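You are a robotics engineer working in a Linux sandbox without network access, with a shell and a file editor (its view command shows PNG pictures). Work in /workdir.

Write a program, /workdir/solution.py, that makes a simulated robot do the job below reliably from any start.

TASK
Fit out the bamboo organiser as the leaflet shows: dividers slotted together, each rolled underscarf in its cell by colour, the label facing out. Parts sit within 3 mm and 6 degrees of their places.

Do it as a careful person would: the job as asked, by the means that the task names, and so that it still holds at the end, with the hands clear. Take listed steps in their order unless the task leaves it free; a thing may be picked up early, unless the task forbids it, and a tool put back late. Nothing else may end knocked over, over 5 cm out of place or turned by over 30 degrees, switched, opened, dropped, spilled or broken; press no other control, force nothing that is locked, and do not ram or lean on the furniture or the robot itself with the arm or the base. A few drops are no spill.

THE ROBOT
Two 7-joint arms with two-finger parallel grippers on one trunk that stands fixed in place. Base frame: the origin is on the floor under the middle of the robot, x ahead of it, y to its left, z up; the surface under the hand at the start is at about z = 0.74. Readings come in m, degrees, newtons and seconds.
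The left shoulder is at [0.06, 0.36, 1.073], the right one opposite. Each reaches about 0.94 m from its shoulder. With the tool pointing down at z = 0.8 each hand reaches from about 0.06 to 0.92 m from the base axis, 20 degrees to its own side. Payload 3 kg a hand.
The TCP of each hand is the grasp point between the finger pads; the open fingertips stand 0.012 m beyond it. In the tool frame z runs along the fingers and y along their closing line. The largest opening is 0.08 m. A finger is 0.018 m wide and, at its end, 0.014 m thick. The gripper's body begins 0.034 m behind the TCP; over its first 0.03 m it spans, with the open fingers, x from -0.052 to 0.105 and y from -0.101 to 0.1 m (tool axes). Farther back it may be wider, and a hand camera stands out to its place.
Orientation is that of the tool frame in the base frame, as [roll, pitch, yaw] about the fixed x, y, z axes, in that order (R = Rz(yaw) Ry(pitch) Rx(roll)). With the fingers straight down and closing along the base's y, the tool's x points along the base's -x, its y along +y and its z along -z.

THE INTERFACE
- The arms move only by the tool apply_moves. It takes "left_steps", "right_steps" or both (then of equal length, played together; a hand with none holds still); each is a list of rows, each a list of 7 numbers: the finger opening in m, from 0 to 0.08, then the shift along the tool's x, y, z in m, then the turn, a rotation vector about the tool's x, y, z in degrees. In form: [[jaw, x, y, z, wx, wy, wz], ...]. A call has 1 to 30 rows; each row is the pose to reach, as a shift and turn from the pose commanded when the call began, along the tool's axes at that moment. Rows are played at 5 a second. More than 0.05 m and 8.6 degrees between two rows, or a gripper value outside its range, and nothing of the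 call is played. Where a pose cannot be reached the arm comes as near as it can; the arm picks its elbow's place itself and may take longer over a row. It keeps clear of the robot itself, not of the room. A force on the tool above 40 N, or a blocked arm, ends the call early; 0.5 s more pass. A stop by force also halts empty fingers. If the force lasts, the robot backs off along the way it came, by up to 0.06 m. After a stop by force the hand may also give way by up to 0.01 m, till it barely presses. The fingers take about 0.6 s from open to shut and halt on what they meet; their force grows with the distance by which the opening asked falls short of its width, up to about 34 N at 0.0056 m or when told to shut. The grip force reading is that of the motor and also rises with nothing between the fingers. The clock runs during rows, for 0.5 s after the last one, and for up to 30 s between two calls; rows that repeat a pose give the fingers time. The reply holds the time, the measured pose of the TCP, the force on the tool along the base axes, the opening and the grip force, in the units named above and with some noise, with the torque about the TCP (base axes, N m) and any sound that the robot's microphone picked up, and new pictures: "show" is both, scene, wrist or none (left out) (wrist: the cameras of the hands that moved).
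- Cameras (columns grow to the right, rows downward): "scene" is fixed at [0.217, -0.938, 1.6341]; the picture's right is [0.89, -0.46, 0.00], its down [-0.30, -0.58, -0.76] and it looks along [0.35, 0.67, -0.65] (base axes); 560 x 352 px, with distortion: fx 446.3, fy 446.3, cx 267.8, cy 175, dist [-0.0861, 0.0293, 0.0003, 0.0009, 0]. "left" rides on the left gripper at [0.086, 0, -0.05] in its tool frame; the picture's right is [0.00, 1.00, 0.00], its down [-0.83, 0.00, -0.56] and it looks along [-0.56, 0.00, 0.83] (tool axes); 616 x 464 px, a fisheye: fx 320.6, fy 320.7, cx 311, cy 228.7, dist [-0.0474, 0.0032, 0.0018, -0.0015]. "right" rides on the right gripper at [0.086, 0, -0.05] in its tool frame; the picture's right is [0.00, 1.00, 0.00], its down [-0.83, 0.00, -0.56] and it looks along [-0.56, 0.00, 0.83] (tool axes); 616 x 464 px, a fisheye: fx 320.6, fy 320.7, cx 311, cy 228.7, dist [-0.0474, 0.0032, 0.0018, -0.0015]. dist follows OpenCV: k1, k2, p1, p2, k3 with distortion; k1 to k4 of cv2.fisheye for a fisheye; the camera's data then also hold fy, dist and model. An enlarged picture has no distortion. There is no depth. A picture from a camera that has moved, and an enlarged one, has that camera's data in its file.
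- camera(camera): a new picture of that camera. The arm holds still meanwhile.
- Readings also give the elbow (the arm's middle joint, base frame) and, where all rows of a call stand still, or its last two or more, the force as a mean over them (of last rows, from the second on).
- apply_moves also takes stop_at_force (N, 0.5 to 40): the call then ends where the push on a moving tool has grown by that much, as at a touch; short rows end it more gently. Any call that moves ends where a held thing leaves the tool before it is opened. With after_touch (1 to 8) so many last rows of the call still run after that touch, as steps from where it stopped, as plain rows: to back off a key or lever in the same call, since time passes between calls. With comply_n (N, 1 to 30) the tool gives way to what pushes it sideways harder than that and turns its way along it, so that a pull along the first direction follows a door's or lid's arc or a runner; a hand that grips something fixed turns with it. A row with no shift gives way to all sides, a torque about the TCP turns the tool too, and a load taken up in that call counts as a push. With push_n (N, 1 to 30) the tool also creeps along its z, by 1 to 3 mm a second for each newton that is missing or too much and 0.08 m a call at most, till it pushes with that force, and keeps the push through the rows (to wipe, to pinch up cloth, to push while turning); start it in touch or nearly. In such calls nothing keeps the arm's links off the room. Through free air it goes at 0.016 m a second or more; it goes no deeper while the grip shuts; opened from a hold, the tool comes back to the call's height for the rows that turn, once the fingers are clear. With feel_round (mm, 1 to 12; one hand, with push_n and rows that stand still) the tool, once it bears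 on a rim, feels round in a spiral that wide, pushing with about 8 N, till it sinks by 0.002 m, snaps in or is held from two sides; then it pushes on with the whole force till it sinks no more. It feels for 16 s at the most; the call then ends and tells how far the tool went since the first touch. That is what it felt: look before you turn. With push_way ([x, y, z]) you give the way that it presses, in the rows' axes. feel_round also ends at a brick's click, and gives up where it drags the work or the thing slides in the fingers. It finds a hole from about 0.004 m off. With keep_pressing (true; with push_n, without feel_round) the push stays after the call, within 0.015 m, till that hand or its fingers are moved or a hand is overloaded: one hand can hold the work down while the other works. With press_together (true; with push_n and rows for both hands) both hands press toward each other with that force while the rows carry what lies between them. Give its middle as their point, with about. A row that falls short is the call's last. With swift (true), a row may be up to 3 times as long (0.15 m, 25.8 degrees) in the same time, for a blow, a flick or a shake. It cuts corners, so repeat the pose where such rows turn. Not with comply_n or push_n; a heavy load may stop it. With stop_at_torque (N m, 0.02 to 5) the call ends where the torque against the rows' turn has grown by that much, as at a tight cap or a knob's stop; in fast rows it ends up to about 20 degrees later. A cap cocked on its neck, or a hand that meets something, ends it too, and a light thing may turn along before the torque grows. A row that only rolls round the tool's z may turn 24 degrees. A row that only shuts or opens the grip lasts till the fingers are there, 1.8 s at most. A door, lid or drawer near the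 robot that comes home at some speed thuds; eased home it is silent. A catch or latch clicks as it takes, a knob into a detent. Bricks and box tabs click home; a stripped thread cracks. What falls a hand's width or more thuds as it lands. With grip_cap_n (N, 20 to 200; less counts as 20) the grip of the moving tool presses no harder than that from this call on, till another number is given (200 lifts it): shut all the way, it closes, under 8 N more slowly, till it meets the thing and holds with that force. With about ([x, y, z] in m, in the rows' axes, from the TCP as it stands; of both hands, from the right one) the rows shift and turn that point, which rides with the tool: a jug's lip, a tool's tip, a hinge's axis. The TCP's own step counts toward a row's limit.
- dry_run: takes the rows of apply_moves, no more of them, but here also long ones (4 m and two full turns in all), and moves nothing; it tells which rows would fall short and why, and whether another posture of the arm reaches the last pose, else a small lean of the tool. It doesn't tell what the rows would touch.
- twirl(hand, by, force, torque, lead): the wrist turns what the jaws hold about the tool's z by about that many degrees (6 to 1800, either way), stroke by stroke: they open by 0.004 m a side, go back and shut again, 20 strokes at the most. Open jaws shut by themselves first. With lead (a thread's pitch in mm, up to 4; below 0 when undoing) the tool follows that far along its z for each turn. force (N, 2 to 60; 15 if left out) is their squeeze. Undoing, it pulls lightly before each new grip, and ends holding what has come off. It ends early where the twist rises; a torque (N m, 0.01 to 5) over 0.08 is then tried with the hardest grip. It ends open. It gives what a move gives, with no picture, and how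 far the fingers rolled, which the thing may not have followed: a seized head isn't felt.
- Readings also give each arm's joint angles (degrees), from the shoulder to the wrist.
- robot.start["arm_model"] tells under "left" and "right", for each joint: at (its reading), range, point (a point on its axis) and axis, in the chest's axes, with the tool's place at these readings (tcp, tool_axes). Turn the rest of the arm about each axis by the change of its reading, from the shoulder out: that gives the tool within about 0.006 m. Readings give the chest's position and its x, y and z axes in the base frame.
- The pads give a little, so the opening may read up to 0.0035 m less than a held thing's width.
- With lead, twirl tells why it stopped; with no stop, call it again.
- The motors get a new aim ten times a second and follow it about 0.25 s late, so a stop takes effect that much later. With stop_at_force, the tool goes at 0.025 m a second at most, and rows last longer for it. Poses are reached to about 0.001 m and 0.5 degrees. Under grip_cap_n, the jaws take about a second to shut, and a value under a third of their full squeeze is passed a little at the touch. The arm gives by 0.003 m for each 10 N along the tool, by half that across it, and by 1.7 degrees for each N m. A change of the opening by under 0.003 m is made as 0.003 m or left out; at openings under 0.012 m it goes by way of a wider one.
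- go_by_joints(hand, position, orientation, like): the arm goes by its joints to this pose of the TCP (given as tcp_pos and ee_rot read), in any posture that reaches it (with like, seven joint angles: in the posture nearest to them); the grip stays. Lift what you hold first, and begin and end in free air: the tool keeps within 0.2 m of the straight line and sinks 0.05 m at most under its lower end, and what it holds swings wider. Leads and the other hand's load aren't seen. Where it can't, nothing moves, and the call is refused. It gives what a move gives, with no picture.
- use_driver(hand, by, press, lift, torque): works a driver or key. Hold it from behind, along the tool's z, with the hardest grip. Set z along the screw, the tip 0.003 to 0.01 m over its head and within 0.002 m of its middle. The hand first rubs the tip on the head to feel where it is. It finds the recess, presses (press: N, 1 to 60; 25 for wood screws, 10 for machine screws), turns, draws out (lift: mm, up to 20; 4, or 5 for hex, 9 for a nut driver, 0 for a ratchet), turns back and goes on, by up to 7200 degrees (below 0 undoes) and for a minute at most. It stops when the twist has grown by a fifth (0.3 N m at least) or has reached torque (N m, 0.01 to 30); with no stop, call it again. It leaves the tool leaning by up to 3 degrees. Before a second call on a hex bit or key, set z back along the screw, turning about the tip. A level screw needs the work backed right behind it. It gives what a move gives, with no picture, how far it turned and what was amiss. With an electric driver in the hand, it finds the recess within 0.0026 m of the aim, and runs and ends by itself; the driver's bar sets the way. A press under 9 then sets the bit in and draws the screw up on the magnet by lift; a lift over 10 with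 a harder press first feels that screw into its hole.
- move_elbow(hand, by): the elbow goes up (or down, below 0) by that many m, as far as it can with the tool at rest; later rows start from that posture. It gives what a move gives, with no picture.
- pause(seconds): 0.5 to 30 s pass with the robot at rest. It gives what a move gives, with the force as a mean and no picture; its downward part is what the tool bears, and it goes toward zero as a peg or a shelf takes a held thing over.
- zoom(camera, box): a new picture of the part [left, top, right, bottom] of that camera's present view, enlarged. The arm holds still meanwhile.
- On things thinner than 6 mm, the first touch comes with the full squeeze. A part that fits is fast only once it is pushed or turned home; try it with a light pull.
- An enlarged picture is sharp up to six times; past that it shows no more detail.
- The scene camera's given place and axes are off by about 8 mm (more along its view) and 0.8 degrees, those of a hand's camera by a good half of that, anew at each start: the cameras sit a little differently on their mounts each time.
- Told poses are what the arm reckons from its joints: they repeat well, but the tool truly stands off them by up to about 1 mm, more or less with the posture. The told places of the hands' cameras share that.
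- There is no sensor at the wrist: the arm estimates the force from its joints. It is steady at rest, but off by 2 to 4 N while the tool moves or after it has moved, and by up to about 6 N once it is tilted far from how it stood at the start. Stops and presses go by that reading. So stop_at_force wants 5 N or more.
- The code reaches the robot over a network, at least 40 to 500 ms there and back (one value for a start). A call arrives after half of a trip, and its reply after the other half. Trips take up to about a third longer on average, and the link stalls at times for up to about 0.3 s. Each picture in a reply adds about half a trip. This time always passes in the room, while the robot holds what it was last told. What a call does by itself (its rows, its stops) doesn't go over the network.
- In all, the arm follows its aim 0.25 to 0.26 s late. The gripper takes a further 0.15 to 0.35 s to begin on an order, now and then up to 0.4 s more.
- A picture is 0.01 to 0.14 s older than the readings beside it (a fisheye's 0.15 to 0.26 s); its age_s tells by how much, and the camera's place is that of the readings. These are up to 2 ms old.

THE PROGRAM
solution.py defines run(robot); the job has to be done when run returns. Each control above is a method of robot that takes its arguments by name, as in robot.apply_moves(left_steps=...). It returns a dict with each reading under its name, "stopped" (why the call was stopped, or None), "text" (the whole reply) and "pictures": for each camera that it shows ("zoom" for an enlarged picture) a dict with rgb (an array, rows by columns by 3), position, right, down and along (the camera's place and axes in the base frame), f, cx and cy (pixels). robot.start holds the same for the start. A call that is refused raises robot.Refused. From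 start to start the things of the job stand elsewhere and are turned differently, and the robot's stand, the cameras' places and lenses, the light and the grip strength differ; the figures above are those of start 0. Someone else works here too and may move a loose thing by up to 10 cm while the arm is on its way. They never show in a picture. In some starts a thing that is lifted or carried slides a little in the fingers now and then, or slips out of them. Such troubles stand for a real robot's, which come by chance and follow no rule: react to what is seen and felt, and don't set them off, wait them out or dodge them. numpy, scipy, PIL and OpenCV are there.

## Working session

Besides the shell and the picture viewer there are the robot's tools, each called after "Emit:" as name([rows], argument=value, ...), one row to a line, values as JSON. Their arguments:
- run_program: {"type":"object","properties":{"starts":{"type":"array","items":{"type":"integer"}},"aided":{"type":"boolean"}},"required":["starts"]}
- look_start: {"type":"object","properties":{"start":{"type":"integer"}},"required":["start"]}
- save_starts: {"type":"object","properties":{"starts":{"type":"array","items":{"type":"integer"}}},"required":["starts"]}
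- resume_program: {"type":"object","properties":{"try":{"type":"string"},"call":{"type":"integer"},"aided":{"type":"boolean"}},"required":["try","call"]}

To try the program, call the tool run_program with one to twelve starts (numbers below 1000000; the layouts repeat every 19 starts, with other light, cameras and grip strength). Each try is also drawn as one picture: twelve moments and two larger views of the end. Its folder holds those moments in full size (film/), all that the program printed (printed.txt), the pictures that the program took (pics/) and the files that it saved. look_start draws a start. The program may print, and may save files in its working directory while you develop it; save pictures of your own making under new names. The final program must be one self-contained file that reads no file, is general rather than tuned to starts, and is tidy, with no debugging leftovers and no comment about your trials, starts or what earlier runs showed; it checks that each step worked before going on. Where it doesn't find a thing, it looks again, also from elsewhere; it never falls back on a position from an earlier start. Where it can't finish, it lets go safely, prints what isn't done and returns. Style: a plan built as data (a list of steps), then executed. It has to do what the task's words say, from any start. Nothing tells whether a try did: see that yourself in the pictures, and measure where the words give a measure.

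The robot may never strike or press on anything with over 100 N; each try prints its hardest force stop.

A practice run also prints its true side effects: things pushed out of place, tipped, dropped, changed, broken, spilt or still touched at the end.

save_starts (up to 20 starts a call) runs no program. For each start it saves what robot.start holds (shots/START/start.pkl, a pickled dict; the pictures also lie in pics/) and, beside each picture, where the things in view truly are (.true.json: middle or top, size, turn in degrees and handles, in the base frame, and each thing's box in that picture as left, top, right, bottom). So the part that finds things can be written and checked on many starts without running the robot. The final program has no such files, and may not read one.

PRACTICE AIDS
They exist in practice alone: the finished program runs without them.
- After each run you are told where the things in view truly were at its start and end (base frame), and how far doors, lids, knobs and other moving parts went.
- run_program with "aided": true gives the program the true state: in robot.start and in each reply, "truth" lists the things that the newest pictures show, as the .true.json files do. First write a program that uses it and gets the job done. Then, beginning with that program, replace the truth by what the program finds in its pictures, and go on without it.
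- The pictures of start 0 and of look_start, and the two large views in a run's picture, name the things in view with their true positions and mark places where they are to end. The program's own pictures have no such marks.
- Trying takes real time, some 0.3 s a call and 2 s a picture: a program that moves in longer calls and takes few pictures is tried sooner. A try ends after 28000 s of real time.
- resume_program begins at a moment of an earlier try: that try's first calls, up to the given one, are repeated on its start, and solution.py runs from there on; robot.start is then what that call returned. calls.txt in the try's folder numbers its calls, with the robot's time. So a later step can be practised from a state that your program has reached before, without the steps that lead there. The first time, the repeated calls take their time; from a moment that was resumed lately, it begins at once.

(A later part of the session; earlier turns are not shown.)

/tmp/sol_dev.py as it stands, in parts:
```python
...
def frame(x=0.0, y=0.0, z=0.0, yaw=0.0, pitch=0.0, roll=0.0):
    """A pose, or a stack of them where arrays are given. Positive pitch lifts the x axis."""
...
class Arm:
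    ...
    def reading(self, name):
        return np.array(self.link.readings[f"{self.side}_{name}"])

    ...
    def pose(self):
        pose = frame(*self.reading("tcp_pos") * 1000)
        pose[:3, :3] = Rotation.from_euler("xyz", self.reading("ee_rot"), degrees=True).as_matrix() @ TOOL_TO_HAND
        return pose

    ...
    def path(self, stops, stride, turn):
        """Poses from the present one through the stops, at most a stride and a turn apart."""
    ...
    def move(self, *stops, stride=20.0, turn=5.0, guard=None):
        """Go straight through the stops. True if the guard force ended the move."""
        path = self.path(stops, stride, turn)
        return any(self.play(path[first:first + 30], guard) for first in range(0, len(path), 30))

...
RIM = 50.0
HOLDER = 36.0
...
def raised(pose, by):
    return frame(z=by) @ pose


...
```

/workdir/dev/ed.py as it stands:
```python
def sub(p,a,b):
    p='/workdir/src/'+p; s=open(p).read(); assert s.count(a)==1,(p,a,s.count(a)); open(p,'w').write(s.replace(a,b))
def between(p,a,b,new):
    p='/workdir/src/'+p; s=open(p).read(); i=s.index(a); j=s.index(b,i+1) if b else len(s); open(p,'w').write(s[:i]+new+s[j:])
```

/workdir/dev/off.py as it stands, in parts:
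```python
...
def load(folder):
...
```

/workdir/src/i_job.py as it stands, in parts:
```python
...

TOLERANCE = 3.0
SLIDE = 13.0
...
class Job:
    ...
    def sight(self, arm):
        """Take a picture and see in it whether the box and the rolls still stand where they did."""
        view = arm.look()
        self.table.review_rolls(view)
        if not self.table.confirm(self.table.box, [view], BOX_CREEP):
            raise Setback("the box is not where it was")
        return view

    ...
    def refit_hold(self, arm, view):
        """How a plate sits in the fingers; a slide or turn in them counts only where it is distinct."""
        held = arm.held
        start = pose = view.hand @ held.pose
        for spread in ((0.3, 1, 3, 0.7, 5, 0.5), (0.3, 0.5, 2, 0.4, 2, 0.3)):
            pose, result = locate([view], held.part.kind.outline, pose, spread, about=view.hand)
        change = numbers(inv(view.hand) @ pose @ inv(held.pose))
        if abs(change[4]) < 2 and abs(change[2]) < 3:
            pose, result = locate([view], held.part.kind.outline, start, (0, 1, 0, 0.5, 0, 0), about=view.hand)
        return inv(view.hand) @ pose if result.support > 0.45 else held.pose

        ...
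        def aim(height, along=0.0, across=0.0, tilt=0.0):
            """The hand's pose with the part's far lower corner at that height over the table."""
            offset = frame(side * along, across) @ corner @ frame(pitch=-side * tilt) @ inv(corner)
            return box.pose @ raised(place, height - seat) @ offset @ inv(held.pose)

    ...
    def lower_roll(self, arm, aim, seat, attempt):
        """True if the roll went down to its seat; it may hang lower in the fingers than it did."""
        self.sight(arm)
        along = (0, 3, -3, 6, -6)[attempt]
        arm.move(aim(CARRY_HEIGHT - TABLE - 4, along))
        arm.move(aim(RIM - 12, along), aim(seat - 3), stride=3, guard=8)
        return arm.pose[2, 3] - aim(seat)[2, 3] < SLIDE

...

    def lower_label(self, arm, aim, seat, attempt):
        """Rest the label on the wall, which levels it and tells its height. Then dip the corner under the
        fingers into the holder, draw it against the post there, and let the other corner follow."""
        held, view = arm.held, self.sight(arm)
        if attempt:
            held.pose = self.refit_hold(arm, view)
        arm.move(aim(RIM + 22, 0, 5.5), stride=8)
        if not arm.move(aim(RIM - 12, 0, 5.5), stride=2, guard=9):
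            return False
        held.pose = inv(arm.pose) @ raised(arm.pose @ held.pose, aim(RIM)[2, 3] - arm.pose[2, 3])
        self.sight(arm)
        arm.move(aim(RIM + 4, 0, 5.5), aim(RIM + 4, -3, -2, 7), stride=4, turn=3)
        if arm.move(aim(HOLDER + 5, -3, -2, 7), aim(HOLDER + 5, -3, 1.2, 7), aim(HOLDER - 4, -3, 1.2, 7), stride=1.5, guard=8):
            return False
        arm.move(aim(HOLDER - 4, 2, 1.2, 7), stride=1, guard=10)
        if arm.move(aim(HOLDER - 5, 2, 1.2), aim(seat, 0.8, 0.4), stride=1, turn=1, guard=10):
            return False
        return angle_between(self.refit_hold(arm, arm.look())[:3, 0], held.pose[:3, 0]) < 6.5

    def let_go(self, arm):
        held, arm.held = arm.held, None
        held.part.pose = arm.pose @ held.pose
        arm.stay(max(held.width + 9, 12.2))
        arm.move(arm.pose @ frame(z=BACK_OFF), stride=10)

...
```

```bash
cd /workdir; cat src/h_move.py; cat dev/wrap.py; cat dev/t68.py; cat dev/mkres.py
```

```text
# ---------------------------------------------------------------- finding the way

CARRY_HEIGHT = 832.0
BACK_OFF = 50.0
APPROACH, RELEASE = 16.0, 10.0
ELBOW_ROOM = 150.0
DETOUR = 10.0


def raised(pose, by):
    return frame(z=by) @ pose


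@dataclass
class Way:
    """An arm and grip for a part, and the hand's pose at the end of a leg. That ends at the "goal", at a
    free "spot", with the part "dragged" along, or in the air, from where another way goes on."""
    cost: float
    hand: np.ndarray = None
    part: Thing = None
    arm: Arm = None
    grip: Grip = None
    then: "str | Way" = None


def cheapest(ways):
    return min(ways, key=lambda way: way.cost, default=Way(np.inf))


class Planner:
    """Chooses stances, viewpoints and routes that keep clear of everything on the table."""

    def __init__(self, table):
        self.table, self.ceiling = table, []

    def gaps(self, arm, poses):
        """The least gap of the hand and its load at each pose."""
        obstacles = self.table.fixtures + self.ceiling + self.table.solids(arm.held and arm.held.part)
        obstacles += [hand_solid(other.width).at(other.pose) for other in self.table.arms if other is not arm]
        gaps = hand_solid(arm.held.width if arm.held else max(arm.jaw, arm.width)).gaps(poses, obstacles)
        return np.minimum(gaps, arm.held.part.kind.solid.gaps(poses @ arm.held.pose, obstacles)) if arm.held else gaps

    def route(self, arm, goal):
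        """The stops of a clear way to the goal, or None."""
        ways = sorted(product((0, 900, 960, 1030), (0, 60, 130, 220)), key=lambda way: max(way[0], 860) + way[1])
        for margin, back, (height, pull) in product((15, 6), (0, 100), ways):
            stops = [frame(-pull, 0, max(0, height - pose[2, 3])) @ pose for pose in (arm.pose, goal @ frame(z=back))] + [goal]
            path = np.array([arm.pose, *arm.path(stops, 15, 6)])
            gaps = self.gaps(arm, path)
            steps = np.r_[0, np.cumsum(norm(np.diff(path[:, :3, 3], axis=0), axis=1))] / 8
            needed = np.minimum(margin, np.minimum(gaps[0] + steps, gaps[-1] + steps[-1] - steps)) - 1.5
            if (gaps >= needed).all() and arm.posture(path[1:])[1].min() > 3:
                return [stop for before, stop in zip([arm.pose] + stops, stops) if not np.allclose(before, stop)]
        return None

    def travel(self, arm, goal):
        stops = self.route(arm, goal)
        if stops is None:
            raise Setback(f"there is no clear way for the {arm.side} hand")
        if stops:
            arm.sweep(*stops)

    def look_at(self, arm, target, bearing, lean, distance):
        """A view of the target from as near to the given direction and distance as the arm can come."""
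        changes = np.array(list(product(range(-90, 91, 15), range(-24, 17, 8), (0, 30, 70))), float)
        changes = changes[np.argsort(abs(changes) @ [1 / 15, 1 / 8, 1 / 40])]
        bearings, leans, distances = (changes + [bearing, lean, distance]).T
        poses = frame(yaw=bearings, pitch=leans - 22)
        poses[:, :3, 3] = target + frame(yaw=bearings, pitch=leans)[:, :3, 2] * distances[:, None]
        poses = poses @ frame(*-CAMERA_IN_HAND)
        for pose in poses[(self.gaps(arm, poses) > 15) & (arm.posture(poses)[1] > 10) & (leans > -3)][:12]:
            stops = self.route(arm, pose)
            if stops:
                arm.sweep(*stops)
                return [arm.look()]
        return []

    def stance(self, arm, part, grip, poses, opened, others=()):
        """The cost of the easiest hand pose that holds the part by the grip at one of the poses, and that pose."""
        poses = (poses[:, None] @ part.kind.turns).reshape(-1, 4, 4)
        hands = poses @ grip.pose
        level = hands[:, 2, 2] > 0.45
        if not level.any():
            return np.inf, None
        poses, hands = poses[level], hands[level]
        lift = max(0, CARRY_HEIGHT - part.kind.underside(poses[0]))
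        stages = np.concatenate([hands, hands @ frame(z=BACK_OFF / 2), hands @ frame(z=BACK_OFF), raised(hands, lift)])
        obstacles = [*self.table.fixtures, *self.table.solids(part), *others]
        gaps = hand_solid(min(WIDEST, grip.width + opened)).gaps(stages, obstacles).reshape(4, -1).min(0)
        across = -hands[:, 1, 3] * np.sign(arm.rest[1, 3])
        room, fits = np.full(len(hands), -1.0), (gaps > 1) & (across < 280) & (hands[:, 1, 3] > -500)
        if fits.any():
            room[fits] = arm.posture(stages[np.tile(fits, 4)])[1].reshape(4, -1).min(0)
        twist = abs(arm.numbers(hands)[:, 3] - arm.bearing(hands[:, :3, 3]))
        costs = 25 / np.maximum(gaps - 0.5, 0.5) + 35 / np.maximum(room - 3.5, 0.5) + twist / 200
        costs += np.interp(across, (130, 245, 280), (0, 6, 30)) + np.interp(hands[:, 2, 2], (0.45, 0.6), (20, 0))
        costs[room <= 4] = np.inf
        return costs.min() + grip.cost, hands[costs.argmin()]

    def holds(self, part, pose, opened):
        """The ways in which the arms can hold the part at the pose."""
        ways = [Way(*self.stance(arm, part, grip, pose[None], opened), part, arm, grip)
                for arm, grip in product(self.table.arms, part.kind.grips)]
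        return [way for way in ways if way.cost < np.inf]

    def starts(self, part):
        holder = self.table.holder(part)
        return [Way(0.0, holder.pose, part, holder, holder.held.grip)] if holder else self.holds(part, part.pose, APPROACH)

    def to_poses(self, starts, poses, then, further_cost=0.0):
        stances = [self.stance(start.arm, start.part, start.grip, poses, RELEASE) for start in starts if len(poses)]
        return cheapest(replace(start, cost=start.cost + cost + further_cost, hand=hand, then=then)
                        for start, (cost, hand) in zip(starts, stances))

    def to_other_hand(self, start, end):
        """The hands meet in the air, each leaning to its own side."""
        lean = -45 * np.sign(start.arm.rest[1, 3])
        hands = (frames((520, 620), 0, 1000, 0, 0, lean)[:, None] @ frames(0, 0, 0, (0, 90, 180, 270), 0, 0)).reshape(-1, 4, 4)
        ways = []
        for hand, room in zip(hands, start.arm.posture(hands)[1]):
            if room > 8:
                giver = hand_solid(start.grip.width + APPROACH).at(hand)
                cost, _ = self.stance(end.arm, end.part, end.grip, (hand @ inv(start.grip.pose))[None], APPROACH, [giver])
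                ways.append(replace(start, cost=start.cost + 35 / room + cost + end.cost, hand=hand, then=end))
        return cheapest(ways)

    def to_goal(self, starts, goal):
        """The best next leg for a part: straight to the goal, over to the other hand, or to a free spot."""
        part, held = starts[0].part, starts[0].arm.held
        upright = [start for start in starts if start.grip.rank == 1]
        best = self.to_poses(upright, goal[None], "goal", 10 * DETOUR if held and held.doubtful else 0)
        if best.cost < 2 * DETOUR or part.kind is LABEL:
            return best
        ends = [end for end in self.holds(part, goal, RELEASE) if end.grip.rank == 1 and not end.grip.askew]
        halfways = [Way(3 * DETOUR, None, part, arm, grip) for arm, grip in product(self.table.arms, part.kind.grips) if grip.deeper]
        for start, end in sorted(product(starts, ends + halfways), key=lambda pair: pair[0].cost + pair[1].cost):
            if end.grip.rank == start.grip.rank + 1 and start.arm is not end.arm and start.cost + end.cost + 5 < best.cost:
                best = cheapest([best, self.to_other_hand(start, end)])
        for turned, detour in ((frame(), DETOUR), (frame(roll=90), 4 * DETOUR)):
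            further_cost = detour + cheapest(ends).cost
            if best.cost > cheapest(starts).cost + further_cost:
                best = cheapest([best, self.to_poses(starts, self.free_spots(part, turned), "spot", further_cost)])
        return best

    def drags(self, part):
        """Straight pulls under the shut fingertips that bring a lying divider to where a hand has room at it,
        or else nearer to the robot. It may brush what stands beside it."""
        obstacles = self.table.fixtures[1:] + self.table.solids(part)
        spot, pulls = frame(*part.pose[:2, 3], TABLE + 2, numbers(part.pose)[3]), []
        for length, way in product((50, 100, 160), ring(1, 0, 24)[:-1]):
            shifts = frame(*np.linspace(0, length, 10) * way[:, None])
            end = shifts[-1] @ spot @ frame(roll=90)
            gaps = part.kind.solid.gaps(shifts @ part.pose, obstacles, 60)
            brushing = max(0, min(0, gaps[0]) - gaps.min())
            if brushing < 15 and end[0, 3] > 400:
                stuck = not self.holds(part, end, APPROACH)
                if not stuck or way[0] < -0.5:
                    pulls.append((4 * brushing + (100 - length / 5 if stuck else length / 5 - gaps[-1]), way, shifts))
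        presses = spot @ frames((-60, 0, 60), 0, 2, range(0, 360, 15), (0, -7, -15, -30, 15), (0, -7, 7, -15, 15))
        presses = presses @ frame(*(np.sign(presses[:, 2, :3].round(3)) * [9, 14, 12]).T)
        presses = presses[hand_solid(0).gaps(presses, obstacles, 10) > 1]
        arm = self.table.nearer_arm(spot[:2, 3])
        for _, way, shifts in sorted(pulls, key=lambda pull: pull[0]) if len(presses) else ():
            paths = shifts @ (frame(*-8 * way) @ presses)[:, None]
            gaps = hand_solid(0).gaps(paths.reshape(-1, 4, 4), obstacles, 10).reshape(len(paths), -1).min(1)
            order = np.argsort(presses[:, :3, 3] @ way / 6 - gaps, kind="stable")
            for path in paths[order[gaps[order] > 3][:30]]:
                if arm.posture(np.concatenate([path, raised(path, 100)]))[1].min() > 10:
                    yield Way(0.0, path[-1], part, arm, Grip(inv(part.pose) @ path[0], 0), "dragged")

    def ways(self, part, goal):
        """Legs toward the goal. Where no hand has room at the part, it is dragged out or one beside it is set aside."""
        def distance(other):
            return norm((other.pose - part.pose)[:2, 3])

        others = [other for other in self.table.parts.values()
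                  if other is not part and other.home is not self.table.box and other.kind is not LABEL]
        aside = [other for other in others if self.table.holder(other)]
        if not aside and (starts := self.starts(part)):
            yield self.to_goal(starts, goal)
        if not aside and not self.table.holder(part):
            if part.kind in (LONG, SHORT) and abs(part.pose[2, 1]) > 0.7:
                yield from self.drags(part)
            aside = [other for other in sorted(others, key=distance) if distance(other) < ELBOW_ROOM]
        for other in aside:
            yield self.to_poses(self.starts(other), self.free_spots(other, frame(), part), "spot")

    def free_spots(self, part, turned, away_from=None):
        """The handiest poses for the part on the free table between the arms."""
        poses = frames(range(400, 681, 40), range(-200, 241, 40), TABLE - part.kind.underside(turned), 0, 0, 0) @ turned
        if away_from:
            poses = poses[norm((poses - away_from.pose)[:, :2, 3], axis=1) > ELBOW_ROOM + 10]
        gaps = part.kind.solid.gaps(poses, self.table.fixtures[1:] + self.table.solids(part), 100)
        order = np.argsort(norm(poses[:, :2, 3] - [500, 0], axis=1) / 6 - gaps)
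        return poses[order[gaps[order] > 20][:6]]

    @contextmanager
    def keeping_above(self, height):
        """Meanwhile, routes keep over this height, whatever may stand on the table."""
        self.ceiling = [Solid.blocks((150, 1400, -1200, 900, TABLE, height))]
        try:
            yield
        finally:
            self.ceiling = []




# ======== development wrapper
import pickle, time, traceback, base64, builtins
JOB=[None]; RESUME=None
def snap(job):
    if job is None or not hasattr(job,'table'): return None
    T=job.table
    return dict(arms={a.side:(a.mount,a.tint,a.elbow_limit,a.jaw,a.held and (a.held.part.name,a.held.pose.copy(),a.held.width)) for a in job.arms},
        things={t.name:(t.pose,t.sure,t.home and t.home.name) for t in [T.box,T.rack,*T.parts.values()]},
        fix=[(f.centres,f.halves,f.directions) for f in T.fixtures], step=STEP[0])
def restore(job,s):
    T=job.table; by={t.name:t for t in [T.box,T.rack,*T.parts.values()]}
    for n,(p,su,h) in s['things'].items(): by[n].pose,by[n].sure,by[n].home=p,su,by.get(h)
    T.fixtures=[Solid(*f) for f in s['fix']]
    for a in job.arms:
        a.mount,a.tint,a.elbow_limit,a.jaw,h=s['arms'][a.side]
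        a.held=h and Hold(by[h[0]],h[1],h[2])
STEP=[None]; NOTES=[]; ROBOT=[None]
def note(*a): NOTES.append('#%d '%(len(ROBOT[0].log)-1)+' '.join(map(str,a)))
class Log:
    def __init__(s, robot):
        s.robot=robot; s.start=robot.start; s.Refused=robot.Refused; s.log=[('start',{},robot.start,None)]
    def __getattr__(s, name):
        def f(**kw):
            st=snap(JOB[0])
            try: r=getattr(s.robot,name)(**kw)
            except s.Refused as e: s.log.append((name,kw,{'refused':str(e)},st)); raise
            s.log.append((name,kw,r,st)); return r
        return f
_init=Job.__init__
def _new_init(self,robot):
    if RESUME and not robot.start.get('pictures',{}).get('left') or RESUME and not robot.start['pictures'].get('right') or RESUME and 'arm_model' not in robot.start:
        robot.start={**RESUME['start'],**robot.start,'pictures':RESUME['start']['pictures']}
    _init(self,robot); JOB[0]=self
    if RESUME: restore(self,RESUME['state']); self.views=[]
Job.__init__=_new_init
def _traced(step):
    act=step.action
    def f(*a,**k):
        STEP[0]=step.name; return act(*a,**k)
    step.action=f
for _s in PLAN: _traced(_s)
_run=run
def run(robot):
    robot=ROBOT[0]=Log(robot); global print
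    print=lambda *a,**k: builtins.print('#%d'%(len(robot.log)-1),*a,**k)
    if RESUME: del PLAN[:[s.name for s in PLAN].index(RESUME['state']['step'])]
    t0=time.time()
    try: _run(robot)
    finally:
        print('cpu',round(time.process_time()),'real',round(time.time()-t0))
        open('notes.txt','w').write('\n'.join(NOTES)+'\n')
        pickle.dump(robot.log,open('log.pkl','wb'))
from off import *
f='/workdir/runs/036_start111'; job,_=at(f,291); T=job.table; V=[]
for i in [i for i in pics(f) if 290<i<298]:
    j,v=at(f,i); v.arm=getattr(job,v.arm.side); V.append(v)
p=T.parts['label']; G=T.box.pose@LEAFLET['label']
for P in G@frames(0,0,(6,14),0,(-15,0,15),0):
    P,r=locate(V,LABEL.outline,P,(2,.7,3,.7,5,2),T.solids(p),about=P); print(numbers(inv(G)@P),round(r.support,2),r.count)
    if r.support>.4: best=P
ims=[]
for v in V:
    u=v.project(G[:3,3])*3; ims.append(draw(v,[(LABEL.outline,best)],3).crop((u[0]-200,u[1]-200,u[0]+200,u[1]+200)))
mont(ims,4)
# usage: mkres.py run call [extra files]  -> builds solution.py that resumes after that call
import sys,pickle,base64,subprocess
L=pickle.load(open('/workdir/runs/%s/log.pkl'%sys.argv[1],'rb')); i=int(sys.argv[2])
import glob
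L0=next(l for f in sorted(glob.glob('/workdir/runs/*_'+sys.argv[1].split('_')[1]),reverse=True) if f<='/workdir/runs/'+sys.argv[1] and 'right' in (l:=pickle.load(open(f+'/log.pkl','rb'))[0][2])['pictures'] and 'arm_model' in l)
st=L[i+1][3]; start=dict(L0); start.pop('truth',None)
import numpy as np
start['pictures']={k:{**v,'rgb':np.zeros((464,616,3),np.uint8)} for k,v in start['pictures'].items() if k!='scene'}
import zlib
blob=base64.b64encode(zlib.compress(pickle.dumps(dict(start=start,state=st)))).decode()
open('/tmp/res.py','w').write('import zlib\nRESUME=pickle.loads(zlib.decompress(base64.b64decode("%s")))\n'%blob+''.join(open(f).read() for f in sys.argv[3:]))
subprocess.run(['/workdir/build.sh','dev','/tmp/res.py'])
```

```bash
cd /workdir/dev; cat trace.py; cat off.py; cat ed.py; cat judge.py; cat judge2.py; python trace.py 036_start111 225 300 | cut -c1-200; cat ../runs/036_start111/printed.txt
```

```text
# part pose (believed) in the box frame after each call, with truth at pictures
from off import *
def word(n): return 'rolled' if 'roll' in n else 'long' if 'long' in n else 'short divider' if 'short' in n else 'label'
f='/workdir/runs/'+sys.argv[1]; L=pickle.load(open(f+'/log.pkl','rb'))
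for i in range(int(sys.argv[2]),min(int(sys.argv[3])+1,len(L))):
    n,kw,r,st=L[i]
    if 'left_tcp_pos' not in r: print(i,n,str(r)[:100]); continue
    job,v=at(f,i); T=job.table
    a=job.left if 'left_steps' in kw or kw.get('hand')=='left' else job.right
    s='%d %s %2d%s'%(i,a.side[0],len(kw.get(a.side+'_steps',[])),'G' if 'stop_at_force' in kw else ' ')
    if a.held:
        N=numbers(inv(T.box.pose)@a.pose@a.held.pose); s+=' part %s inhand %s'%(N.round(1),numbers(a.held.pose)[[0,1,2,4]].round(1))
    else: s+=' hand %s'%numbers(a.pose).round(0)
    s+=' F%s w%.1f'%(np.array(r[a.side+'_force']),a.width)
    if r['stopped']: s+=' STOP '+r['stopped'][11:17]+r['stopped'][28:45]
    if v and a.held and v.truth:
        P=a.pose@a.held.pose; c=[t for t in v.truth if word(a.held.part.name) in t['name']]; b=[t for t in v.truth if 'bamboo' in t['name']]
        if c:
            t=min(c,key=lambda t:norm(np.array(t['centre'])*1000-P[:3,3]))
            s+='\n      true inhand %s tilt %s'%(transform(inv(a.pose),np.array(t['centre'])*1000).round(1),t['tilt'])
        if b: s+=' true box %s'%numbers(inv(T.box.pose)@tpose(b[0]))[:4].round(1)
    print(s)
import sys,pickle,numpy as np,glob,time,types,os
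sys.path.insert(0,'/workdir')
src=''.join(open(f).read() for f in sorted(glob.glob('/workdir/src/[a-z]_*.py')))
open('/tmp/sol_dev.py','w').write(src+'\ndef note(*a): pass\n')
sys.path.insert(0,'/tmp')
from sol_dev import *
from PIL import Image,ImageDraw
np.set_printoptions(precision=2,suppress=True,linewidth=200)
class Rb:
    class Refused(Exception): pass
def load(folder):
    L=pickle.load(open(folder+'/log.pkl','rb'))
    rb=Rb(); rb.start=L[0][2]; link=Link(rb); A={s:Arm(link,s) for s in('left','right')}
    V={'left':[],'right':[]}; truth={}
    for i,e in enumerate(L):
        r=e[2]
        if 'left_tcp_pos' in r: link.readings=r
        for t in r.get('truth',[]): truth[(t['name'],tuple(t['centre']))]=t
        for s in A:
            if s in r.get('pictures',{}):
                v=View(r['pictures'][s],A[s]); v.rgb=r['pictures'][s]['rgb']; v.pic=r['pictures'][s]; v.i=i; v.truth=r.get('truth'); V[s].append(v)
    return link,A,V,list(truth.values())
def tpose(t):
    T=frame(*np.array(t['centre'])*1000,t['yaw'])
    return T@frame(0,3.0,-25) if 'bamboo' in t['name'] else T
def draw(v,items,scale=1,gain=1.0):
    im=Image.fromarray((v.rgb*float(gain)).clip(0,255).astype(np.uint8)).resize((int(616*scale),int(464*scale)),Image.LANCZOS); d=ImageDraw.Draw(im)
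    for k,(o,T) in enumerate(items):
        c=o.shown((inv(T)@v.camera)[:3,3]); P=transform(T,o.points[c]); P=P[v.sees(P)]
        for u in (v.project(P)+.5)*scale: d.point(tuple(u),fill=[(0,255,0),(255,0,255),(0,255,255)][k%3])
    return im
def mont(ims,cols=3,out='/tmp/m.png'):
    w=max(i.width for i in ims);h=max(i.height for i in ims)
    M=Image.new('RGB',(w*cols,h*((len(ims)+cols-1)//cols)))
    for k,i in enumerate(ims): M.paste(i,((k%cols)*w,(k//cols)*h))
    M.save(out)
def surveys():
    d={}
    for f in sorted(glob.glob('/workdir/runs/0[01][0-9]_start*')):
        n=int(f.split('start')[1])
        if 38<=n<=56 and int(f.split('/')[-1][:3])<=12: d[n]=f
    return d
def calibrated(only=None):
    cal=pickle.load(open('/workdir/dev/cal.pkl','rb'))
    for n,f in sorted(surveys().items()):
        if only and n not in only: continue
        link,A,V,truth=load(f)
        for s in A: A[s].mount=cal[n][s][0]
        yield n,A,V,truth,cal[n]['left'][1]
def at(folder,i,_c={}):
    """Job state and view of log entry i."""
    if folder not in _c: _c.clear(); _c[folder]=pickle.load(open(folder+'/log.pkl','rb'))
    L=_c[folder]; rb=Rb(); rb.start=L[0][2]
    st=L[i][3]
    job=Job.__new__(Job); link=Link(rb); job.left,job.right=job.arms=Arm(link,'left'),Arm(link,'right'); T=job.table=Table(job.arms); job.planner=Planner(T); job.views=[]
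    by={t.name:t for t in [T.box,T.rack,*T.parts.values()]}
    for n,(p,su,h) in st['things'].items(): by[n].pose,by[n].sure,by[n].home=p,su,by.get(h)
    T.fixtures=[Solid(*f) for f in st['fix']]
    for a in job.arms:
        a.mount,a.tint,a.elbow_limit,a.jaw,h=st['arms'][a.side]; a.held=h and Hold(by[h[0]],h[1],h[2])
    r=L[i][2]; link.readings=r; v=None
    for a in job.arms:
        if a.side in r.get('pictures',{}):
            v=View(r['pictures'][a.side],a); v.rgb=r['pictures'][a.side]['rgb']; v.truth=r.get('truth'); v.i=i
    return job,v
def pics(folder):
    L=pickle.load(open(folder+'/log.pkl','rb'))
    return [i for i,e in enumerate(L) if i and e[2].get('pictures')]
def sub(p,a,b):
    p='/workdir/src/'+p; s=open(p).read(); assert s.count(a)==1,(p,a,s.count(a)); open(p,'w').write(s.replace(a,b))
def between(p,a,b,new):
    p='/workdir/src/'+p; s=open(p).read(); i=s.index(a); j=s.index(b,i+1) if b else len(s); open(p,'w').write(s[:i]+new+s[j:])
# errors of the parts against their places, from the newest truth in an aided log
from off import *
def errors(things):
    box=tpose([t for t in things if 'bamboo' in t['name']][0]); out=[]
    for name,place in LEAFLET.items():
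        w='rolled' if 'roll' in name else 'long' if 'long' in name else 'short divider' if 'short' in name else 'label'
        c=[t for t in things if w in t['name']]; G=box@place
        if not c: out.append((name,None)); continue
        t=min(c,key=lambda t:norm(np.array(t['centre'])*1000-G[:3,3]))
        out.append((name,transform(inv(box),np.array(t['centre'])*1000)-place[:3,3],t.get('tilt',0)))
    return out
if __name__=='__main__':
  for f in sys.argv[1:]:
    L=pickle.load(open(f+'/log.pkl','rb'))
    T=[e[2]['truth'] for e in L if e[2].get('truth') and e[2].get('pictures')]
    T=max(T[-3:][::-1],key=len)
    print(f,' '.join('%s %s'%(e[0].split()[-2 if 'roll' in e[0] else 0][:3],'-' if e[1] is None else '%.1f,%.1f'%tuple(e[1][:2])+('!' if norm(e[1])>2.4 else '')) for e in errors(T)))
# paste: start, box x y yaw, then x y of: long, short, long, short, label, nine rolls (mm)
import sys,numpy as np
P=dict(white=(-64,-55),tan=(0,-55),brown=(64,-55),pink=(-64,0),red=(0,0),purple=(64,0),green=(-64,55),blue=(0,55),black=(64,55))
for l in sys.stdin:
    v=np.array(l.split(),float); n=int(v[0]); b=v[1:3]; q=v[4:].reshape(-1,2)
    r=q[5:]; T=np.array(list(P.values()),float)
    A=np.r_[q[:4],r]-b; a0=np.radians(v[3]); best=None
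    for a in a0+np.radians(np.arange(-.5,.51,.1)):
        R=np.array([[np.cos(a),-np.sin(a)],[np.sin(a),np.cos(a)]]); u=(q-b)@R-[0,3]
        G=np.array([(0,27.5*np.sign(u[0,1])),(32*np.sign(u[1,0]),0),(0,27.5*np.sign(u[2,1])),(32*np.sign(u[3,0]),0),(0,-90.3),*T])
        e=np.linalg.norm(u-G,axis=1)
        if best is None or (e**2).sum()<(best**2).sum(): best=e
    print(n,'dividers %.1f label %.1f rolls'%(best[:4].max(),best[4]),best[5:].round(1))
225 l  1  hand [769. 143. 856. -25.  -0.  -0.] F[-0.4 -0.2 -1.3] w54.6
226 l  6  hand [708. 358. 842. -18.   0.  -0.] F[-0.5 -1.9  0.6] w17.5
227 l  1  hand [708. 358. 842. -18.   0.   0.] F[-0.6 -1.5  1.1] w17.5
228 l 11G hand [708. 358. 792. -18.   0.   0.] F[-0.8 -0.3  1.8] w17.5
229 l  1  hand [708. 358. 792. -18.  -0.   0.] F[-0.3 -0.3  1.7] w1.2
230 l  8  part [ 79.8 185.3 114.5 -43.7  -0.    0. ] inhand [-29.    0.  -23.9   0.2] F[ 1.1 -0.9 -0.9] w1.2
231 l 11  part [ -1.3 -89.8 116.7  -0.4   0.1  -0.2] inhand [-29.    0.  -23.9   0.2] F[-1.1 -0.5 -0.1] w1.2
232 l  1  part [ -1.  -89.5 116.4  -0.5   0.2  -0.3] inhand [-29.    0.  -23.9   0.2] F[-1.1 -0.3 -0.2] w1.2
      true inhand [-29.5  -0.1 -24.5] tilt 0 true box [ 0.   1.  -0.2 -0.3]
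233 l  3  part [  0.4 -85.   95.4   0.4  -0.1   0.1] inhand [-29.    0.  -23.9   0.2] F[-0.1  0.2  0.8] w1.2
234 l 18G part [  0.3 -85.9  72.9   0.3  -0.2   0.2] inhand [-29.    0.  -23.9   0.2] F[0.8 0.4 0.2] w1.2 STOP row 17): the force on t
235 l  1  part [  1.  -85.5  73.1   0.3  -0.2   0.1] inhand [-29.    0.  -23.7   0.2] F[ 0.3 -0.1 -0.6] w1.2
      true inhand [-29.1   1.  -24.1] tilt 1 true box [ 0.2  0.7 -0.3 -0.5]
236 l  5  part [ -0.5 -91.6  80.7  -0.3  -7.1  -0.2] inhand [-29.    0.  -23.7   0.2] F[-0.4 -0.1 -1. ] w1.2
237 l 18G part [  0.2 -89.6  58.6   0.1  -6.8  -0. ] inhand [-29.    0.  -23.7   0.2] F[-1.2 -1.7 -0.3] w1.2
238 l  5G part [  3.9 -89.3  57.8   0.1  -7.   -0. ] inhand [-29.    0.  -23.7   0.2] F[-2.2 -2.8 -0.9] w1.2
239 l 14G part [  1.8 -89.2  49.2  -0.2  -0.3  -0. ] inhand [-29.    0.  -23.7   0.2] F[ 0.8 -1.5 -0.1] w1.2
240 l  1  part [  1.7 -89.4  49.4  -0.2  -0.3  -0. ] inhand [-29.    0.  -23.7   0.2] F[ 0.8 -1.4 -0.2] w1.2
      true inhand [-29.5   0.4 -24.5] tilt 0 true box [ 1.6  1.3 -0.3 -0.4]
241 l 11  part [  1.7 -89.7 114.6  -0.2  -0.3  -0. ] inhand [-29.    0.  -23.7   0.2] F[-0.2  0.7  0.2] w1.2
242 l  1  part [  1.5 -89.5 114.9  -0.2  -0.3  -0. ] inhand [-29.    0.  -23.7   0.2] F[-0.2  0.2  0.1] w1.2
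      true inhand [-29.4   0.6 -24. ] tilt 0 true box [ 1.6  1.3 -0.3 -0.4]
243 l  4  part [  0.2 -84.6  95.7  -0.    0.1   0.2] inhand [-31.4  -0.9 -16.5  -6.2] F[-0.7 -1.4  0.6] w1.2
244 l 18G part [  0.9 -85.1  77.1   0.1  -0.2   0.1] inhand [-31.4  -0.9 -16.5  -6.2] F[ 1.  -0.3 -0.4] w1.2 STOP row 14): the force on t
245 l  1  part [  0.6 -84.9  73.1  -0.   -0.1   0.1] inhand [-31.8  -1.  -20.4  -6.2] F[ 1.5 -0.4 -0.8] w1.2
      true inhand [-31.    0.4 -21. ] tilt 1 true box [ 2.   1.3 -0.4 -0.6]
246 l  5  part [  0.3 -92.7  81.3   0.1  -6.9  -0.1] inhand [-31.8  -1.  -20.4  -6.2] F[ 0.4 -2.6  0.7] w1.2
247 l 19G part [ -0.6 -89.8  57.5   0.1  -6.9  -0.1] inhand [-31.8  -1.  -20.4  -6.2] F[ 0.6 -2.9  0.6] w1.2
248 l  6G part [  3.7 -89.1  58.3  -0.5  -7.1  -0.4] inhand [-31.8  -1.  -20.4  -6.2] F[-0.9 -4.8  1. ] w1.2
249 l 14G part [  2.  -89.6  50.2   0.4  -0.1   0.2] inhand [-31.8  -1.  -20.4  -6.2] F[-2.4 -3.2  1.6] w1.2
250 l  1  part [  2.  -89.6  49.8   0.3   0.    0.2] inhand [-31.8  -1.  -20.4  -6.2] F[-1.6 -2.9  1.3] w1.2
      true inhand [-31.1   0.3 -20.7] tilt 0 true box [ 1.9  1.5 -0.4  0.6]
251 l 11  part [  2.2 -89.  114.1   0.3   0.    0.3] inhand [-31.8  -1.  -20.4  -6.2] F[ 0.  -0.8  0.6] w1.2
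252 l  1  part [  2.2 -89.  114.    0.3   0.    0.3] inhand [-31.8  -1.  -20.4  -6.2] F[ 0.  -0.9  0.5] w1.2
      true inhand [-30.9   0.6 -20.9] tilt 1 true box [ 1.9  1.5 -0.4  0.6]
253 l  3  part [  0.2 -85.1  95.4   0.1   0.    0.3] inhand [-31.8  -0.9 -20.4  -6.2] F[ 0.7 -2.2  1.1] w1.2
254 l 18G part [  0.  -85.6  73.5   0.1  -0.2  -0.3] inhand [-31.8  -0.9 -20.4  -6.2] F[ 0.1 -1.5  2.6] w1.2 STOP row 16): the force on t
255 l  1  part [  0.1 -85.6  73.    0.1  -0.1  -0.4] inhand [-31.9  -0.9 -20.8  -6.2] F[-0.2 -1.5  2.7] w1.2
      true inhand [-31.2   0.2 -21.3] tilt 0 true box [ 1.5  0.3 -0.4  0.2]
256 l  5  part [ -0.4 -90.7  80.1  -0.3  -7.1   0.1] inhand [-31.9  -0.9 -20.8  -6.2] F[-1.4 -1.3 -0.1] w1.2
257 l 18G part [  0.  -90.   58.7   0.1  -7.1   0. ] inhand [-31.9  -0.9 -20.8  -6.2] F[ 0.7 -2.6  0.5] w1.2
258 l  6G part [  4.1 -89.9  58.2   0.   -7.3   0. ] inhand [-31.9  -0.9 -20.8  -6.2] F[-2.  -4.6  0.5] w1.2
259 l 14G part [  2.2 -89.5  49.4   0.    0.3  -0.1] inhand [-31.9  -0.9 -20.8  -6.2] F[-0.7 -2.9  1.3] w1.2
260 l  1  part [  2.2 -89.5  49.1  -0.1   0.4  -0.1] inhand [-31.9  -0.9 -20.8  -6.2] F[-0.7 -2.3  1. ] w1.2
      true inhand [-31.   -0.2 -21.5] tilt 0 true box [ 1.8  1.4 -0.4  0.3]
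261 l 11  part [  1.8 -89.  114.4  -0.1   0.4   0. ] inhand [-31.9  -0.9 -20.8  -6.2] F[-0.1 -1.5 -0.6] w1.2
262 l  1  part [  2.  -88.9 114.1  -0.1   0.4   0. ] inhand [-31.9  -0.9 -20.8  -6.2] F[-0.1 -1.6 -0.5] w1.2
      true inhand [-31.1   0.6 -20.5] tilt 1 true box [ 1.8  1.4 -0.4  0.3]
263 l  3  part [  0.1 -84.7  95.   -0.1   0.   -0.3] inhand [-31.9  -1.  -20.8  -6.2] F[-1.2 -2.2  0.9] w1.2
264 l 18G part [  0.6 -85.3  72.8  -0.1   0.   -0.2] inhand [-31.9  -1.  -20.8  -6.2] F[ 0.1 -0.7  1.9] w1.2 STOP row 16): the force on t
265 l  1  part [  0.6 -85.3  73.   -0.1   0.   -0.3] inhand [-31.9  -1.  -20.6  -6.2] F[ 0.1 -0.7  1.7] w1.2
      true inhand [-31.4  -0.  -21.1] tilt 1 true box [ 1.4  1.  -0.5 -0.1]
266 l  5  part [ -1.  -91.6  79.9   0.1  -7.    0.2] inhand [-31.9  -1.  -20.6  -6.2] F[-1.3 -0.3 -0.3] w1.2
267 l 18G part [  0.5 -90.   58.6   0.1  -7.    0.1] inhand [-31.9  -1.  -20.6  -6.2] F[ 0.8 -1.3  0.3] w1.2
268 l  5G part [  3.9 -89.6  58.9   0.1  -7.1  -0.1] inhand [-31.9  -1.  -20.6  -6.2] F[ 0.6 -4.  -0.4] w1.2
269 l 14G part [  1.8 -89.6  50.   -0.   -0.2  -0.2] inhand [-31.9  -1.  -20.6  -6.2] F[-1.3 -4.7  2. ] w1.2
270 l  1  part [  1.6 -89.5  49.8   0.1  -0.1  -0.2] inhand [-31.9  -1.  -20.6  -6.2] F[ 2.  -4.5  1.7] w1.2
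      true inhand [-31.1  -0.4 -21. ] tilt 0 true box [ 1.2  1.3 -0.5  0.2]
271 l 11  part [  1.5 -89.  113.7  -0.   -0.1   0. ] inhand [-31.9  -1.  -20.6  -6.2] F[ 0.  -1.2 -0.7] w1.2
272 l  1  part [  1.5 -89.  113.5  -0.   -0.1   0. ] inhand [-31.9  -1.  -20.6  -6.2] F[-0.1 -1.1 -0.7] w1.2
      true inhand [-31.4   0.4 -20.7] tilt 1 true box [ 1.7  2.2 -0.5  0.2]
273 l  3  part [  0.4 -84.4  95.6   0.    0.3  -0.1] inhand [-33.8  -0.9 -12.7 -12.1] F[ 1.2 -1.7  0.3] w1.2
274 l 18G part [  0.5 -84.8  82.    0.1  -0.3   0. ] inhand [-33.8  -0.9 -12.7 -12.1] F[ 0.2 -1.4  0.9] w1.2 STOP row 11): the force on t
275 l  1  part [  0.4 -85.1  73.4   0.1  -0.2   0. ] inhand [-35.6  -1.  -21.3 -12.1] F[ 0.2 -1.5  1.1] w1.2
      true inhand [-31.6  -0.2 -20. ] tilt 4 true box [ 1.4  1.4 -0.5 -0.2]
276 l  4  part [ -0.8 -91.5  79.3  -0.4  -6.7   0.2] inhand [-35.6  -1.  -21.3 -12.1] F[-0.6 -1.2  2. ] w1.2
277 l 18G part [  0.1 -89.8  59.    0.1  -7.2  -0.2] inhand [-35.6  -1.  -21.3 -12.1] F[ 1.6 -3.1  2.3] w1.2
278 l  5G part [  5.  -89.7  59.1   0.2  -6.9  -0.1] inhand [-35.6  -1.  -21.3 -12.1] F[ 0.2 -4.4  0.8] w1.2
279 l 14G part [  2.5 -89.9  54.5   0.    0.3   0.1] inhand [-35.6  -1.  -21.3 -12.1] F[ 0.2 -1.5  9.9] w1.2
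280 l  1  part [  2.5 -90.   54.5   0.    0.3   0.1] inhand [-35.6  -1.  -21.3 -12.1] F[ 0.4 -1.7  9.8] w1.2
      true inhand [-31.2   0.3 -20.3] tilt 4 true box [ 1.2  1.4 -0.5 -0. ]
281 l  1  hand [757. 102. 824.  26.  12.   1.] F[ 0.4 -0.6  0.6] w12.1
282 l  5  hand [746.  97. 865.  26.  12.   1.] F[-0.3 -1.4  0.1] w12.1
283 l  1  hand [746.  97. 866.  26.  12.   1.] F[-0.3 -1.6  0.2] w12.1
284 l  0  hand [746.  98. 866.  26.  12.   1.] F[ 0.  -1.7 -0.6] w12.1
285 l 15  hand [735.  94. 874. -87.  10.   0.] F[-0.5 -0.7 -0.5] w12.1
286 l  0  hand [735.  93. 875. -86.  10.   0.] F[-0.3 -1.2 -0.6] w12.1
287 l 17  hand [723.  92. 884. 146.   8.  -0.] F[-0.4  0.4 -0.8] w12.1
288 l  1  hand [723.  92. 884. 146.   8.   0.] F[-0.3  0.5 -0.7] w12.1
289 l  2  hand [723.  91. 900. 146.   8.   0.] F[-0.6 -1.   0. ] w12.1
290 l 27  hand [743.  83. 932. -22.  -6.   0.] F[-1.2 -2.1 -0.4] w12.1
291 l  1  hand [743.  83. 932. -22.  -6.   0.] F[-0.7 -2.3 -0.6] w12.1
292 l 12  hand [719.  69. 932.  58.   6.   0.] F[-0.1 -1.   0.9] w12.1
293 l  1  hand [719.  69. 932.  58.   6.   0.] F[-0.2 -0.6  1. ] w12.1
294 l 21  hand [ 734.  110.  931. -102.    6.    0.] F[-1.  -0.4 -0.3] w12.1
295 l  1  hand [ 734.  110.  931. -102.    6.    0.] F[-1.  -0.2 -0.3] w12.1
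296 l 12  hand [694. 102. 928. -22.  12.   0.] F[-1.1 -1.5  0.6] w12.1
297 l  1  hand [694. 102. 928. -22.  12.   0.] F[-1.1 -1.4  0.5] w12.1
298 l  3  hand [810.  91. 933. -20.   2.   0.] F[ 0.  -0.4  0.3] w12.1
299 l  1  hand [810.  91. 932. -20.   2.   0.] F[-0.1  0.   0. ] w12.1
300 l  9  hand [805.  73. 932.  45.   6.   0.] F[ 0.7 -1.4 -0.2] w12.1
#288 fit the label: the label is not seen to sit in its place
#321 fit the label: neither hand can bring the label to its place
#353 fit the label: neither hand can bring the label to its place
#385 fit the label: neither hand can bring the label to its place
#417 fit the label: neither hand can bring the label to its place
#449 fit the label: neither hand can bring the label to its place
#450 Not done: fit the label; inspect the organiser; clear the hands
#450 cpu 140 real 628
```

```bash
cd /workdir/dev; cp -r ../src /tmp/src_ctx10; cat t67.py; cat t61.py; cat > e1.py <<'EOF'
from ed import *
between('i_job.py','    def lower_label(','    def let_go(','''    def lower_label(self, arm, aim, seat, attempt):
        """Rest the label on the wall, which levels it and tells its height. Then dip the corner under the
        fingers into the holder, draw it against the post there, and let the other corner follow. If that
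        one catches, it turns upward in the fingers."""
        held = arm.held
        self.sight(arm)
        arm.move(aim(RIM + 22, 0, 5.5), stride=8)
        if not arm.move(aim(RIM - 12, 0, 5.5), stride=2, guard=9):
            return False
        held.pose = inv(arm.pose) @ raised(arm.pose @ held.pose, aim(RIM)[2, 3] - arm.pose[2, 3])
        self.sight(arm)
        arm.move(aim(RIM + 4, 0, 5.5), aim(RIM + 4, -3, -2, 7), stride=4, turn=3)
        dip = aim(HOLDER + 5, -3, -2, 7), aim(HOLDER + 5, -3, 1.2, 7), aim(HOLDER - 4, -3, 1.2, 7)
        if arm.move(*dip, stride=1.5, guard=8):
            return False
        arm.move(aim(HOLDER - 4, 2 + attempt / 2, 1.2, 7), stride=1, guard=10)
        unloaded = arm.reading("force")[2]
        caught = arm.move(aim(HOLDER - 5, 2 + attempt / 2, 1.2), aim(seat, 0.8, 0.4), stride=1, turn=1, guard=10)
        caught = caught or arm.reading("force")[2] - unloaded > 4.5
        if caught:
            held.pose = frame(pitch=5 * np.sign(held.pose[0, 0])) @ held.pose
        return not caught

''')
sub('i_job.py','''        arm.move(aim(RIM - 12, along), aim(seat - 3), stride=3, guard=8)
''','''        if not arm.move(aim(RIM - 12, along), aim(seat + SLIDE), stride=3, guard=8):
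            arm.move(aim(seat - 3), stride=3, guard=8)
''')
sub('i_job.py','How a plate sits in the fingers','How a divider sits in the fingers')
sub('i_job.py','TOLERANCE = 3.0','TOLERANCE = 2.5')
EOF
PYTHONPATH=. python e1.py
```

```text
from off import *
C=pickle.load(open('/tmp/lab.pkl','rb')); last=None
for f,i,pic,hand,w,mount,hold,t,box in C:
    h=(hand@hold)[2,3]-740
    if h>60: continue
    F=glob.glob('/workdir/runs/*'+f.split('/')[-1])[0]
    if F!=last: L=pickle.load(open(F+'/log.pkl','rb')); last=F
    s=[k for k in L[i][2]['pictures']][0]
    print(f[-11:],i,'tilt',t['tilt'],'Fz',[L[k][2].get(s+'_force',[0,0,0])[2] for k in range(i-4,i+1)],'z',round(t['centre'][2]*1000-740-h,1),'stops',[int(bool(L[k][2].get('stopped'))) for k in range(i-4,i+1)])
# error budget of roll placements (box frame, mm)
from off import *
rows=[]
for f in sys.argv[1:]:
    L=pickle.load(open(f+'/log.pkl','rb'))
    for i in range(2,len(L)-3):
        st,nx=L[i][3],L[i+1][3]
        for s in('left','right'):
            h=st['arms'][s][4]
            if h and 'roll' in h[0] and nx['arms'][s][4] is None and not L[i][2].get('stopped')==0 and L[i][1].get('stop_at_force'):
                job,_=at(f,i); a=getattr(job,s); T=job.table; G=T.box.pose@LEAFLET[h[0]]
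                reach=transform(inv(G),(a.pose@a.held.pose)[:3,3])
                if norm(reach[:2])>10: continue
                rel=a.pose; hold=a.held.pose
                j=max(k for k in range(i) if L[k][2].get('pictures')); jb,v=at(f,j)
                if not v.truth: continue
                P=v.hand@hold; t=min((t for t in v.truth if 'rolled' in t['name']),key=lambda t:norm(np.array(t['centre'])*1000-P[:3,3]))
                inh=G[:3,:3].T@(np.array(t['centre'])*1000-P[:3,3])
                tb=tpose([t for t in v.truth if 'bamboo' in t['name']][0]); boxerr=transform(inv(G),(tb@LEAFLET[h[0]])[:3,3])
                k=next(k for k in range(i+1,len(L)) if L[k][2].get('pictures')); tr=L[k][2]['truth']
                t=min((t for t in tr if 'rolled' in t['name']),key=lambda t:norm(np.array(t['centre'])*1000-G[:3,3]))
                tb2=tpose([t for t in tr if 'bamboo' in t['name']][0]); fin=transform(inv(tb2@LEAFLET[h[0]]),np.array(t['centre'])*1000)
                j2,_=at(f,k+1); seen=transform(inv(j2.table.box.pose@LEAFLET[h[0]]),j2.table.parts[h[0]].pose[:3,3])
                H=(G[:3,:3].T@frame(yaw=numbers(rel)[3])[:3,:3])[:2,:2]
                rows.append((f[-12:],h[0],s,reach[:2],inh[:2],-boxerr[:2],fin[:2]-(reach+inh-boxerr)[:2],fin[:2],(seen-fin)[:2],H,numbers(rel)))
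pickle.dump(rows,open('/tmp/rows.pkl','wb'))
for n,k in zip('reach inhand box rest final seen-final'.split(),range(3,9)):
    E=np.array([r[k] for r in rows]); Eh=np.array([r[k]@r[9] for r in rows]); m=norm(E,axis=1)<6
    print('%10s'%n,len(E),'box frame mean',E[m].mean(0),'sd',E[m].std(0),' hand frame mean',Eh[m].mean(0),'sd',Eh[m].std(0),'p95',np.percentile(norm(E,axis=1),95).round(2))
```

```bash
cd /workdir/dev; PYTHONPATH=. python - <<'EOF'
from ed import *
sub('i_job.py','frame(pitch=5 * np.sign(held.pose[0, 0])) @ held.pose','frame(pitch=-5) @ held.pose')
EOF
cd ..; python dev/mkres.py 036_start111 231; awk 'length>125' src/*.py | cut -c1-60; grep -n "refit_hold" src/*.py
```

```text
1722 solution.py
        edges += [(a + shoulder, b + shoulder, out, unit(out
        return sorted(((float(best[i, j]), *self.points[i, j
    edges += [edge for edge in block_edges((5 - half, half -
              for y, row in ((55, ("green", "blue", "black")
        pitch = np.where(self.random.random(count) < 0.6, se
        strengths = sum(seen * np.sqrt(abs(edges)) for _, se
        points = self.random.uniform([-170, -170, 20 * round
            order = order[one_per_cell(np.c_[poses[order, :3
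                pose, result = locate(self.views, self.kind.
        note("cand", *[(round(float(s), 3), numbers(p).round
        feet = (frame(x, y, TABLE, yaw) for _, x, y, yaw in 
        tops, whole = ([edge for plate in chosen for edge in
            stops = [frame(-pull, 0, max(0, height - pose[2,
        hands = (frames((520, 620), 0, 1000, 0, 0, lean)[:, 
        halfways = [Way(3 * DETOUR, None, part, arm, grip) f
            for arm, spots in ((self.right, [(400, -260), (6
            for arm, trust, wishes in ((self.left, 20, [(yaw
                    cost, hand = self.planner.stance(arm, pa
                    arm.move(raised(arm.pose, TABLE - arm.he
src/i_job.py:152:    def refit_hold(self, arm, view):
src/i_job.py:195:        arm.held.pose = self.refit_hold(arm, self.sight(arm))
```

Emit:
resume_program(try="036_start111", call=231, aided=true)

```text
start 111: the program ran to its end; ended at 573 s after 26 calls; force stops 0; side effects: none; picture: runs/037_start111/film.png
truly, at the start (base frame, m): bamboo organiser middle [0.685, 0.165, 0.765], turned 25.0 degrees; long divider middle [0.727, 0.513, 0.765], turned -18.0 degrees; short divider middle [0.704, 0.441, 0.765], turned -18.0 degrees; long divider middle [0.716, 0.477, 0.765], turned -18.0 degrees; short divider middle [0.692, 0.404, 0.765], turned -18.0 degrees; label card middle [0.681, 0.368, 0.768], turned -18.0 degrees; rolled underscarf middle [0.771, -0.113, 0.774], turned 76.0 degrees; rolled underscarf middle [0.851, -0.227, 0.774], turned 129.0 degrees; rolled underscarf middle [0.623, -0.054, 0.774], turned -71.0 degrees; rolled underscarf middle [0.855, -0.06, 0.774], turned 142.0 degrees; rolled underscarf middle [0.575, -0.225, 0.774], turned -152.0 degrees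; rolled underscarf middle [0.864, 0.046, 0.774], turned 92.0 degrees; rolled underscarf middle [0.496, -0.03, 0.774], turned -126.0 degrees; rolled underscarf middle [0.684, -0.135, 0.774], turned 108.0 degrees; rolled underscarf middle [0.756, -0.032, 0.774], turned -94.0 degrees; short arm middle [0.624, -0.315, 0.754], turned 0.0 degrees
truly, at the end (base frame, m): bamboo organiser middle [0.69, 0.165, 0.765], turned 25.0 degrees; long divider middle [0.7, 0.143, 0.768], turned 25.0 degrees; short divider middle [0.66, 0.154, 0.768], turned -65.0 degrees; long divider middle [0.677, 0.192, 0.768], turned 25.0 degrees; short divider middle [0.717, 0.181, 0.768], turned -65.0 degrees; label card middle [0.728, 0.086, 0.775], turned 26.0 degrees; rolled underscarf middle [0.653, 0.088, 0.782], turned 161.0 degrees; rolled underscarf middle [0.712, 0.116, 0.782], turned -165.0 degrees; rolled underscarf middle [0.769, 0.144, 0.782], turned -46.0 degrees; rolled underscarf middle [0.631, 0.138, 0.782], turned -130.0 degrees; rolled underscarf middle [0.687, 0.168, 0.782], turned -127.0 degrees; rolled underscarf middle [0.746, 0.195, 0.782], turned -93.0 degrees; rolled underscarf middle [0.606, 0.189, 0.782], turned -96.0 degrees; rolled underscarf middle [0.664, 0.215, 0.782], turned 124.0 degrees; rolled underscarf middle [0.721, 0.244, 0.782], turned -58.0 degrees
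#26 All parts are seen to sit in their places.
#26 cpu 2 real 38
```

```bash
cd /workdir/dev; cat > t69.py <<'EOF'
from off import *
for f in sorted(glob.glob('/workdir/runs/0[23]*')):
    if not os.path.exists(f+'/log.pkl'): continue
    L=pickle.load(open(f+'/log.pkl','rb')); out=[]
    for i in range(2,len(L)-1):
        n,kw,r,st=L[i]
        if n!='apply_moves' or not st or kw.get('stop_at_force')!=10 or L[i-1][1].get('stop_at_force')!=10: continue
        for s in ('left','right'):
            h=st['arms'][s][4]
            if h and h[0]=='label' and s+'_steps' in kw:
                tq=np.array(r[s+'_ft_torque'])-L[i-1][2][s+'_ft_torque']
                from scipy.spatial.transform import Rotation as Ro
                y=Ro.from_euler('xyz',r[s+'_ee_rot'],degrees=True).as_matrix()[:,1]
                out.append('#%d dF %.1f tq %.2f z %.0f%s'%(i,r[s+'_force'][2]-L[i-1][2][s+'_force'][2],tq@y,r[s+'_tcp_pos'][2]*1000,' STOP' if r['stopped'] else ''))
    if out: print(f[-12:],' | '.join(out))
EOF
python t69.py
```

```text
/029_start95 #42 dF -0.3 tq -0.53 z 814
/030_start94 #185 dF 0.0 tq -0.03 z 816
/031_start96 #213 dF -1.4 tq 0.18 z 814
/031_start99 #215 dF -0.3 tq -0.09 z 814
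036_start102 #225 dF 1.1 tq 0.06 z 814
036_start105 #253 dF 0.2 tq 0.20 z 813
036_start111 #239 dF 0.8 tq 0.00 z 813 | #249 dF 0.6 tq -0.03 z 814 | #259 dF 0.8 tq -0.03 z 814 | #269 dF 2.4 tq 0.09 z 814 | #279 dF 9.1 tq 0.09 z 824
037_start111 #9 dF 0.5 tq -0.10 z 814
```

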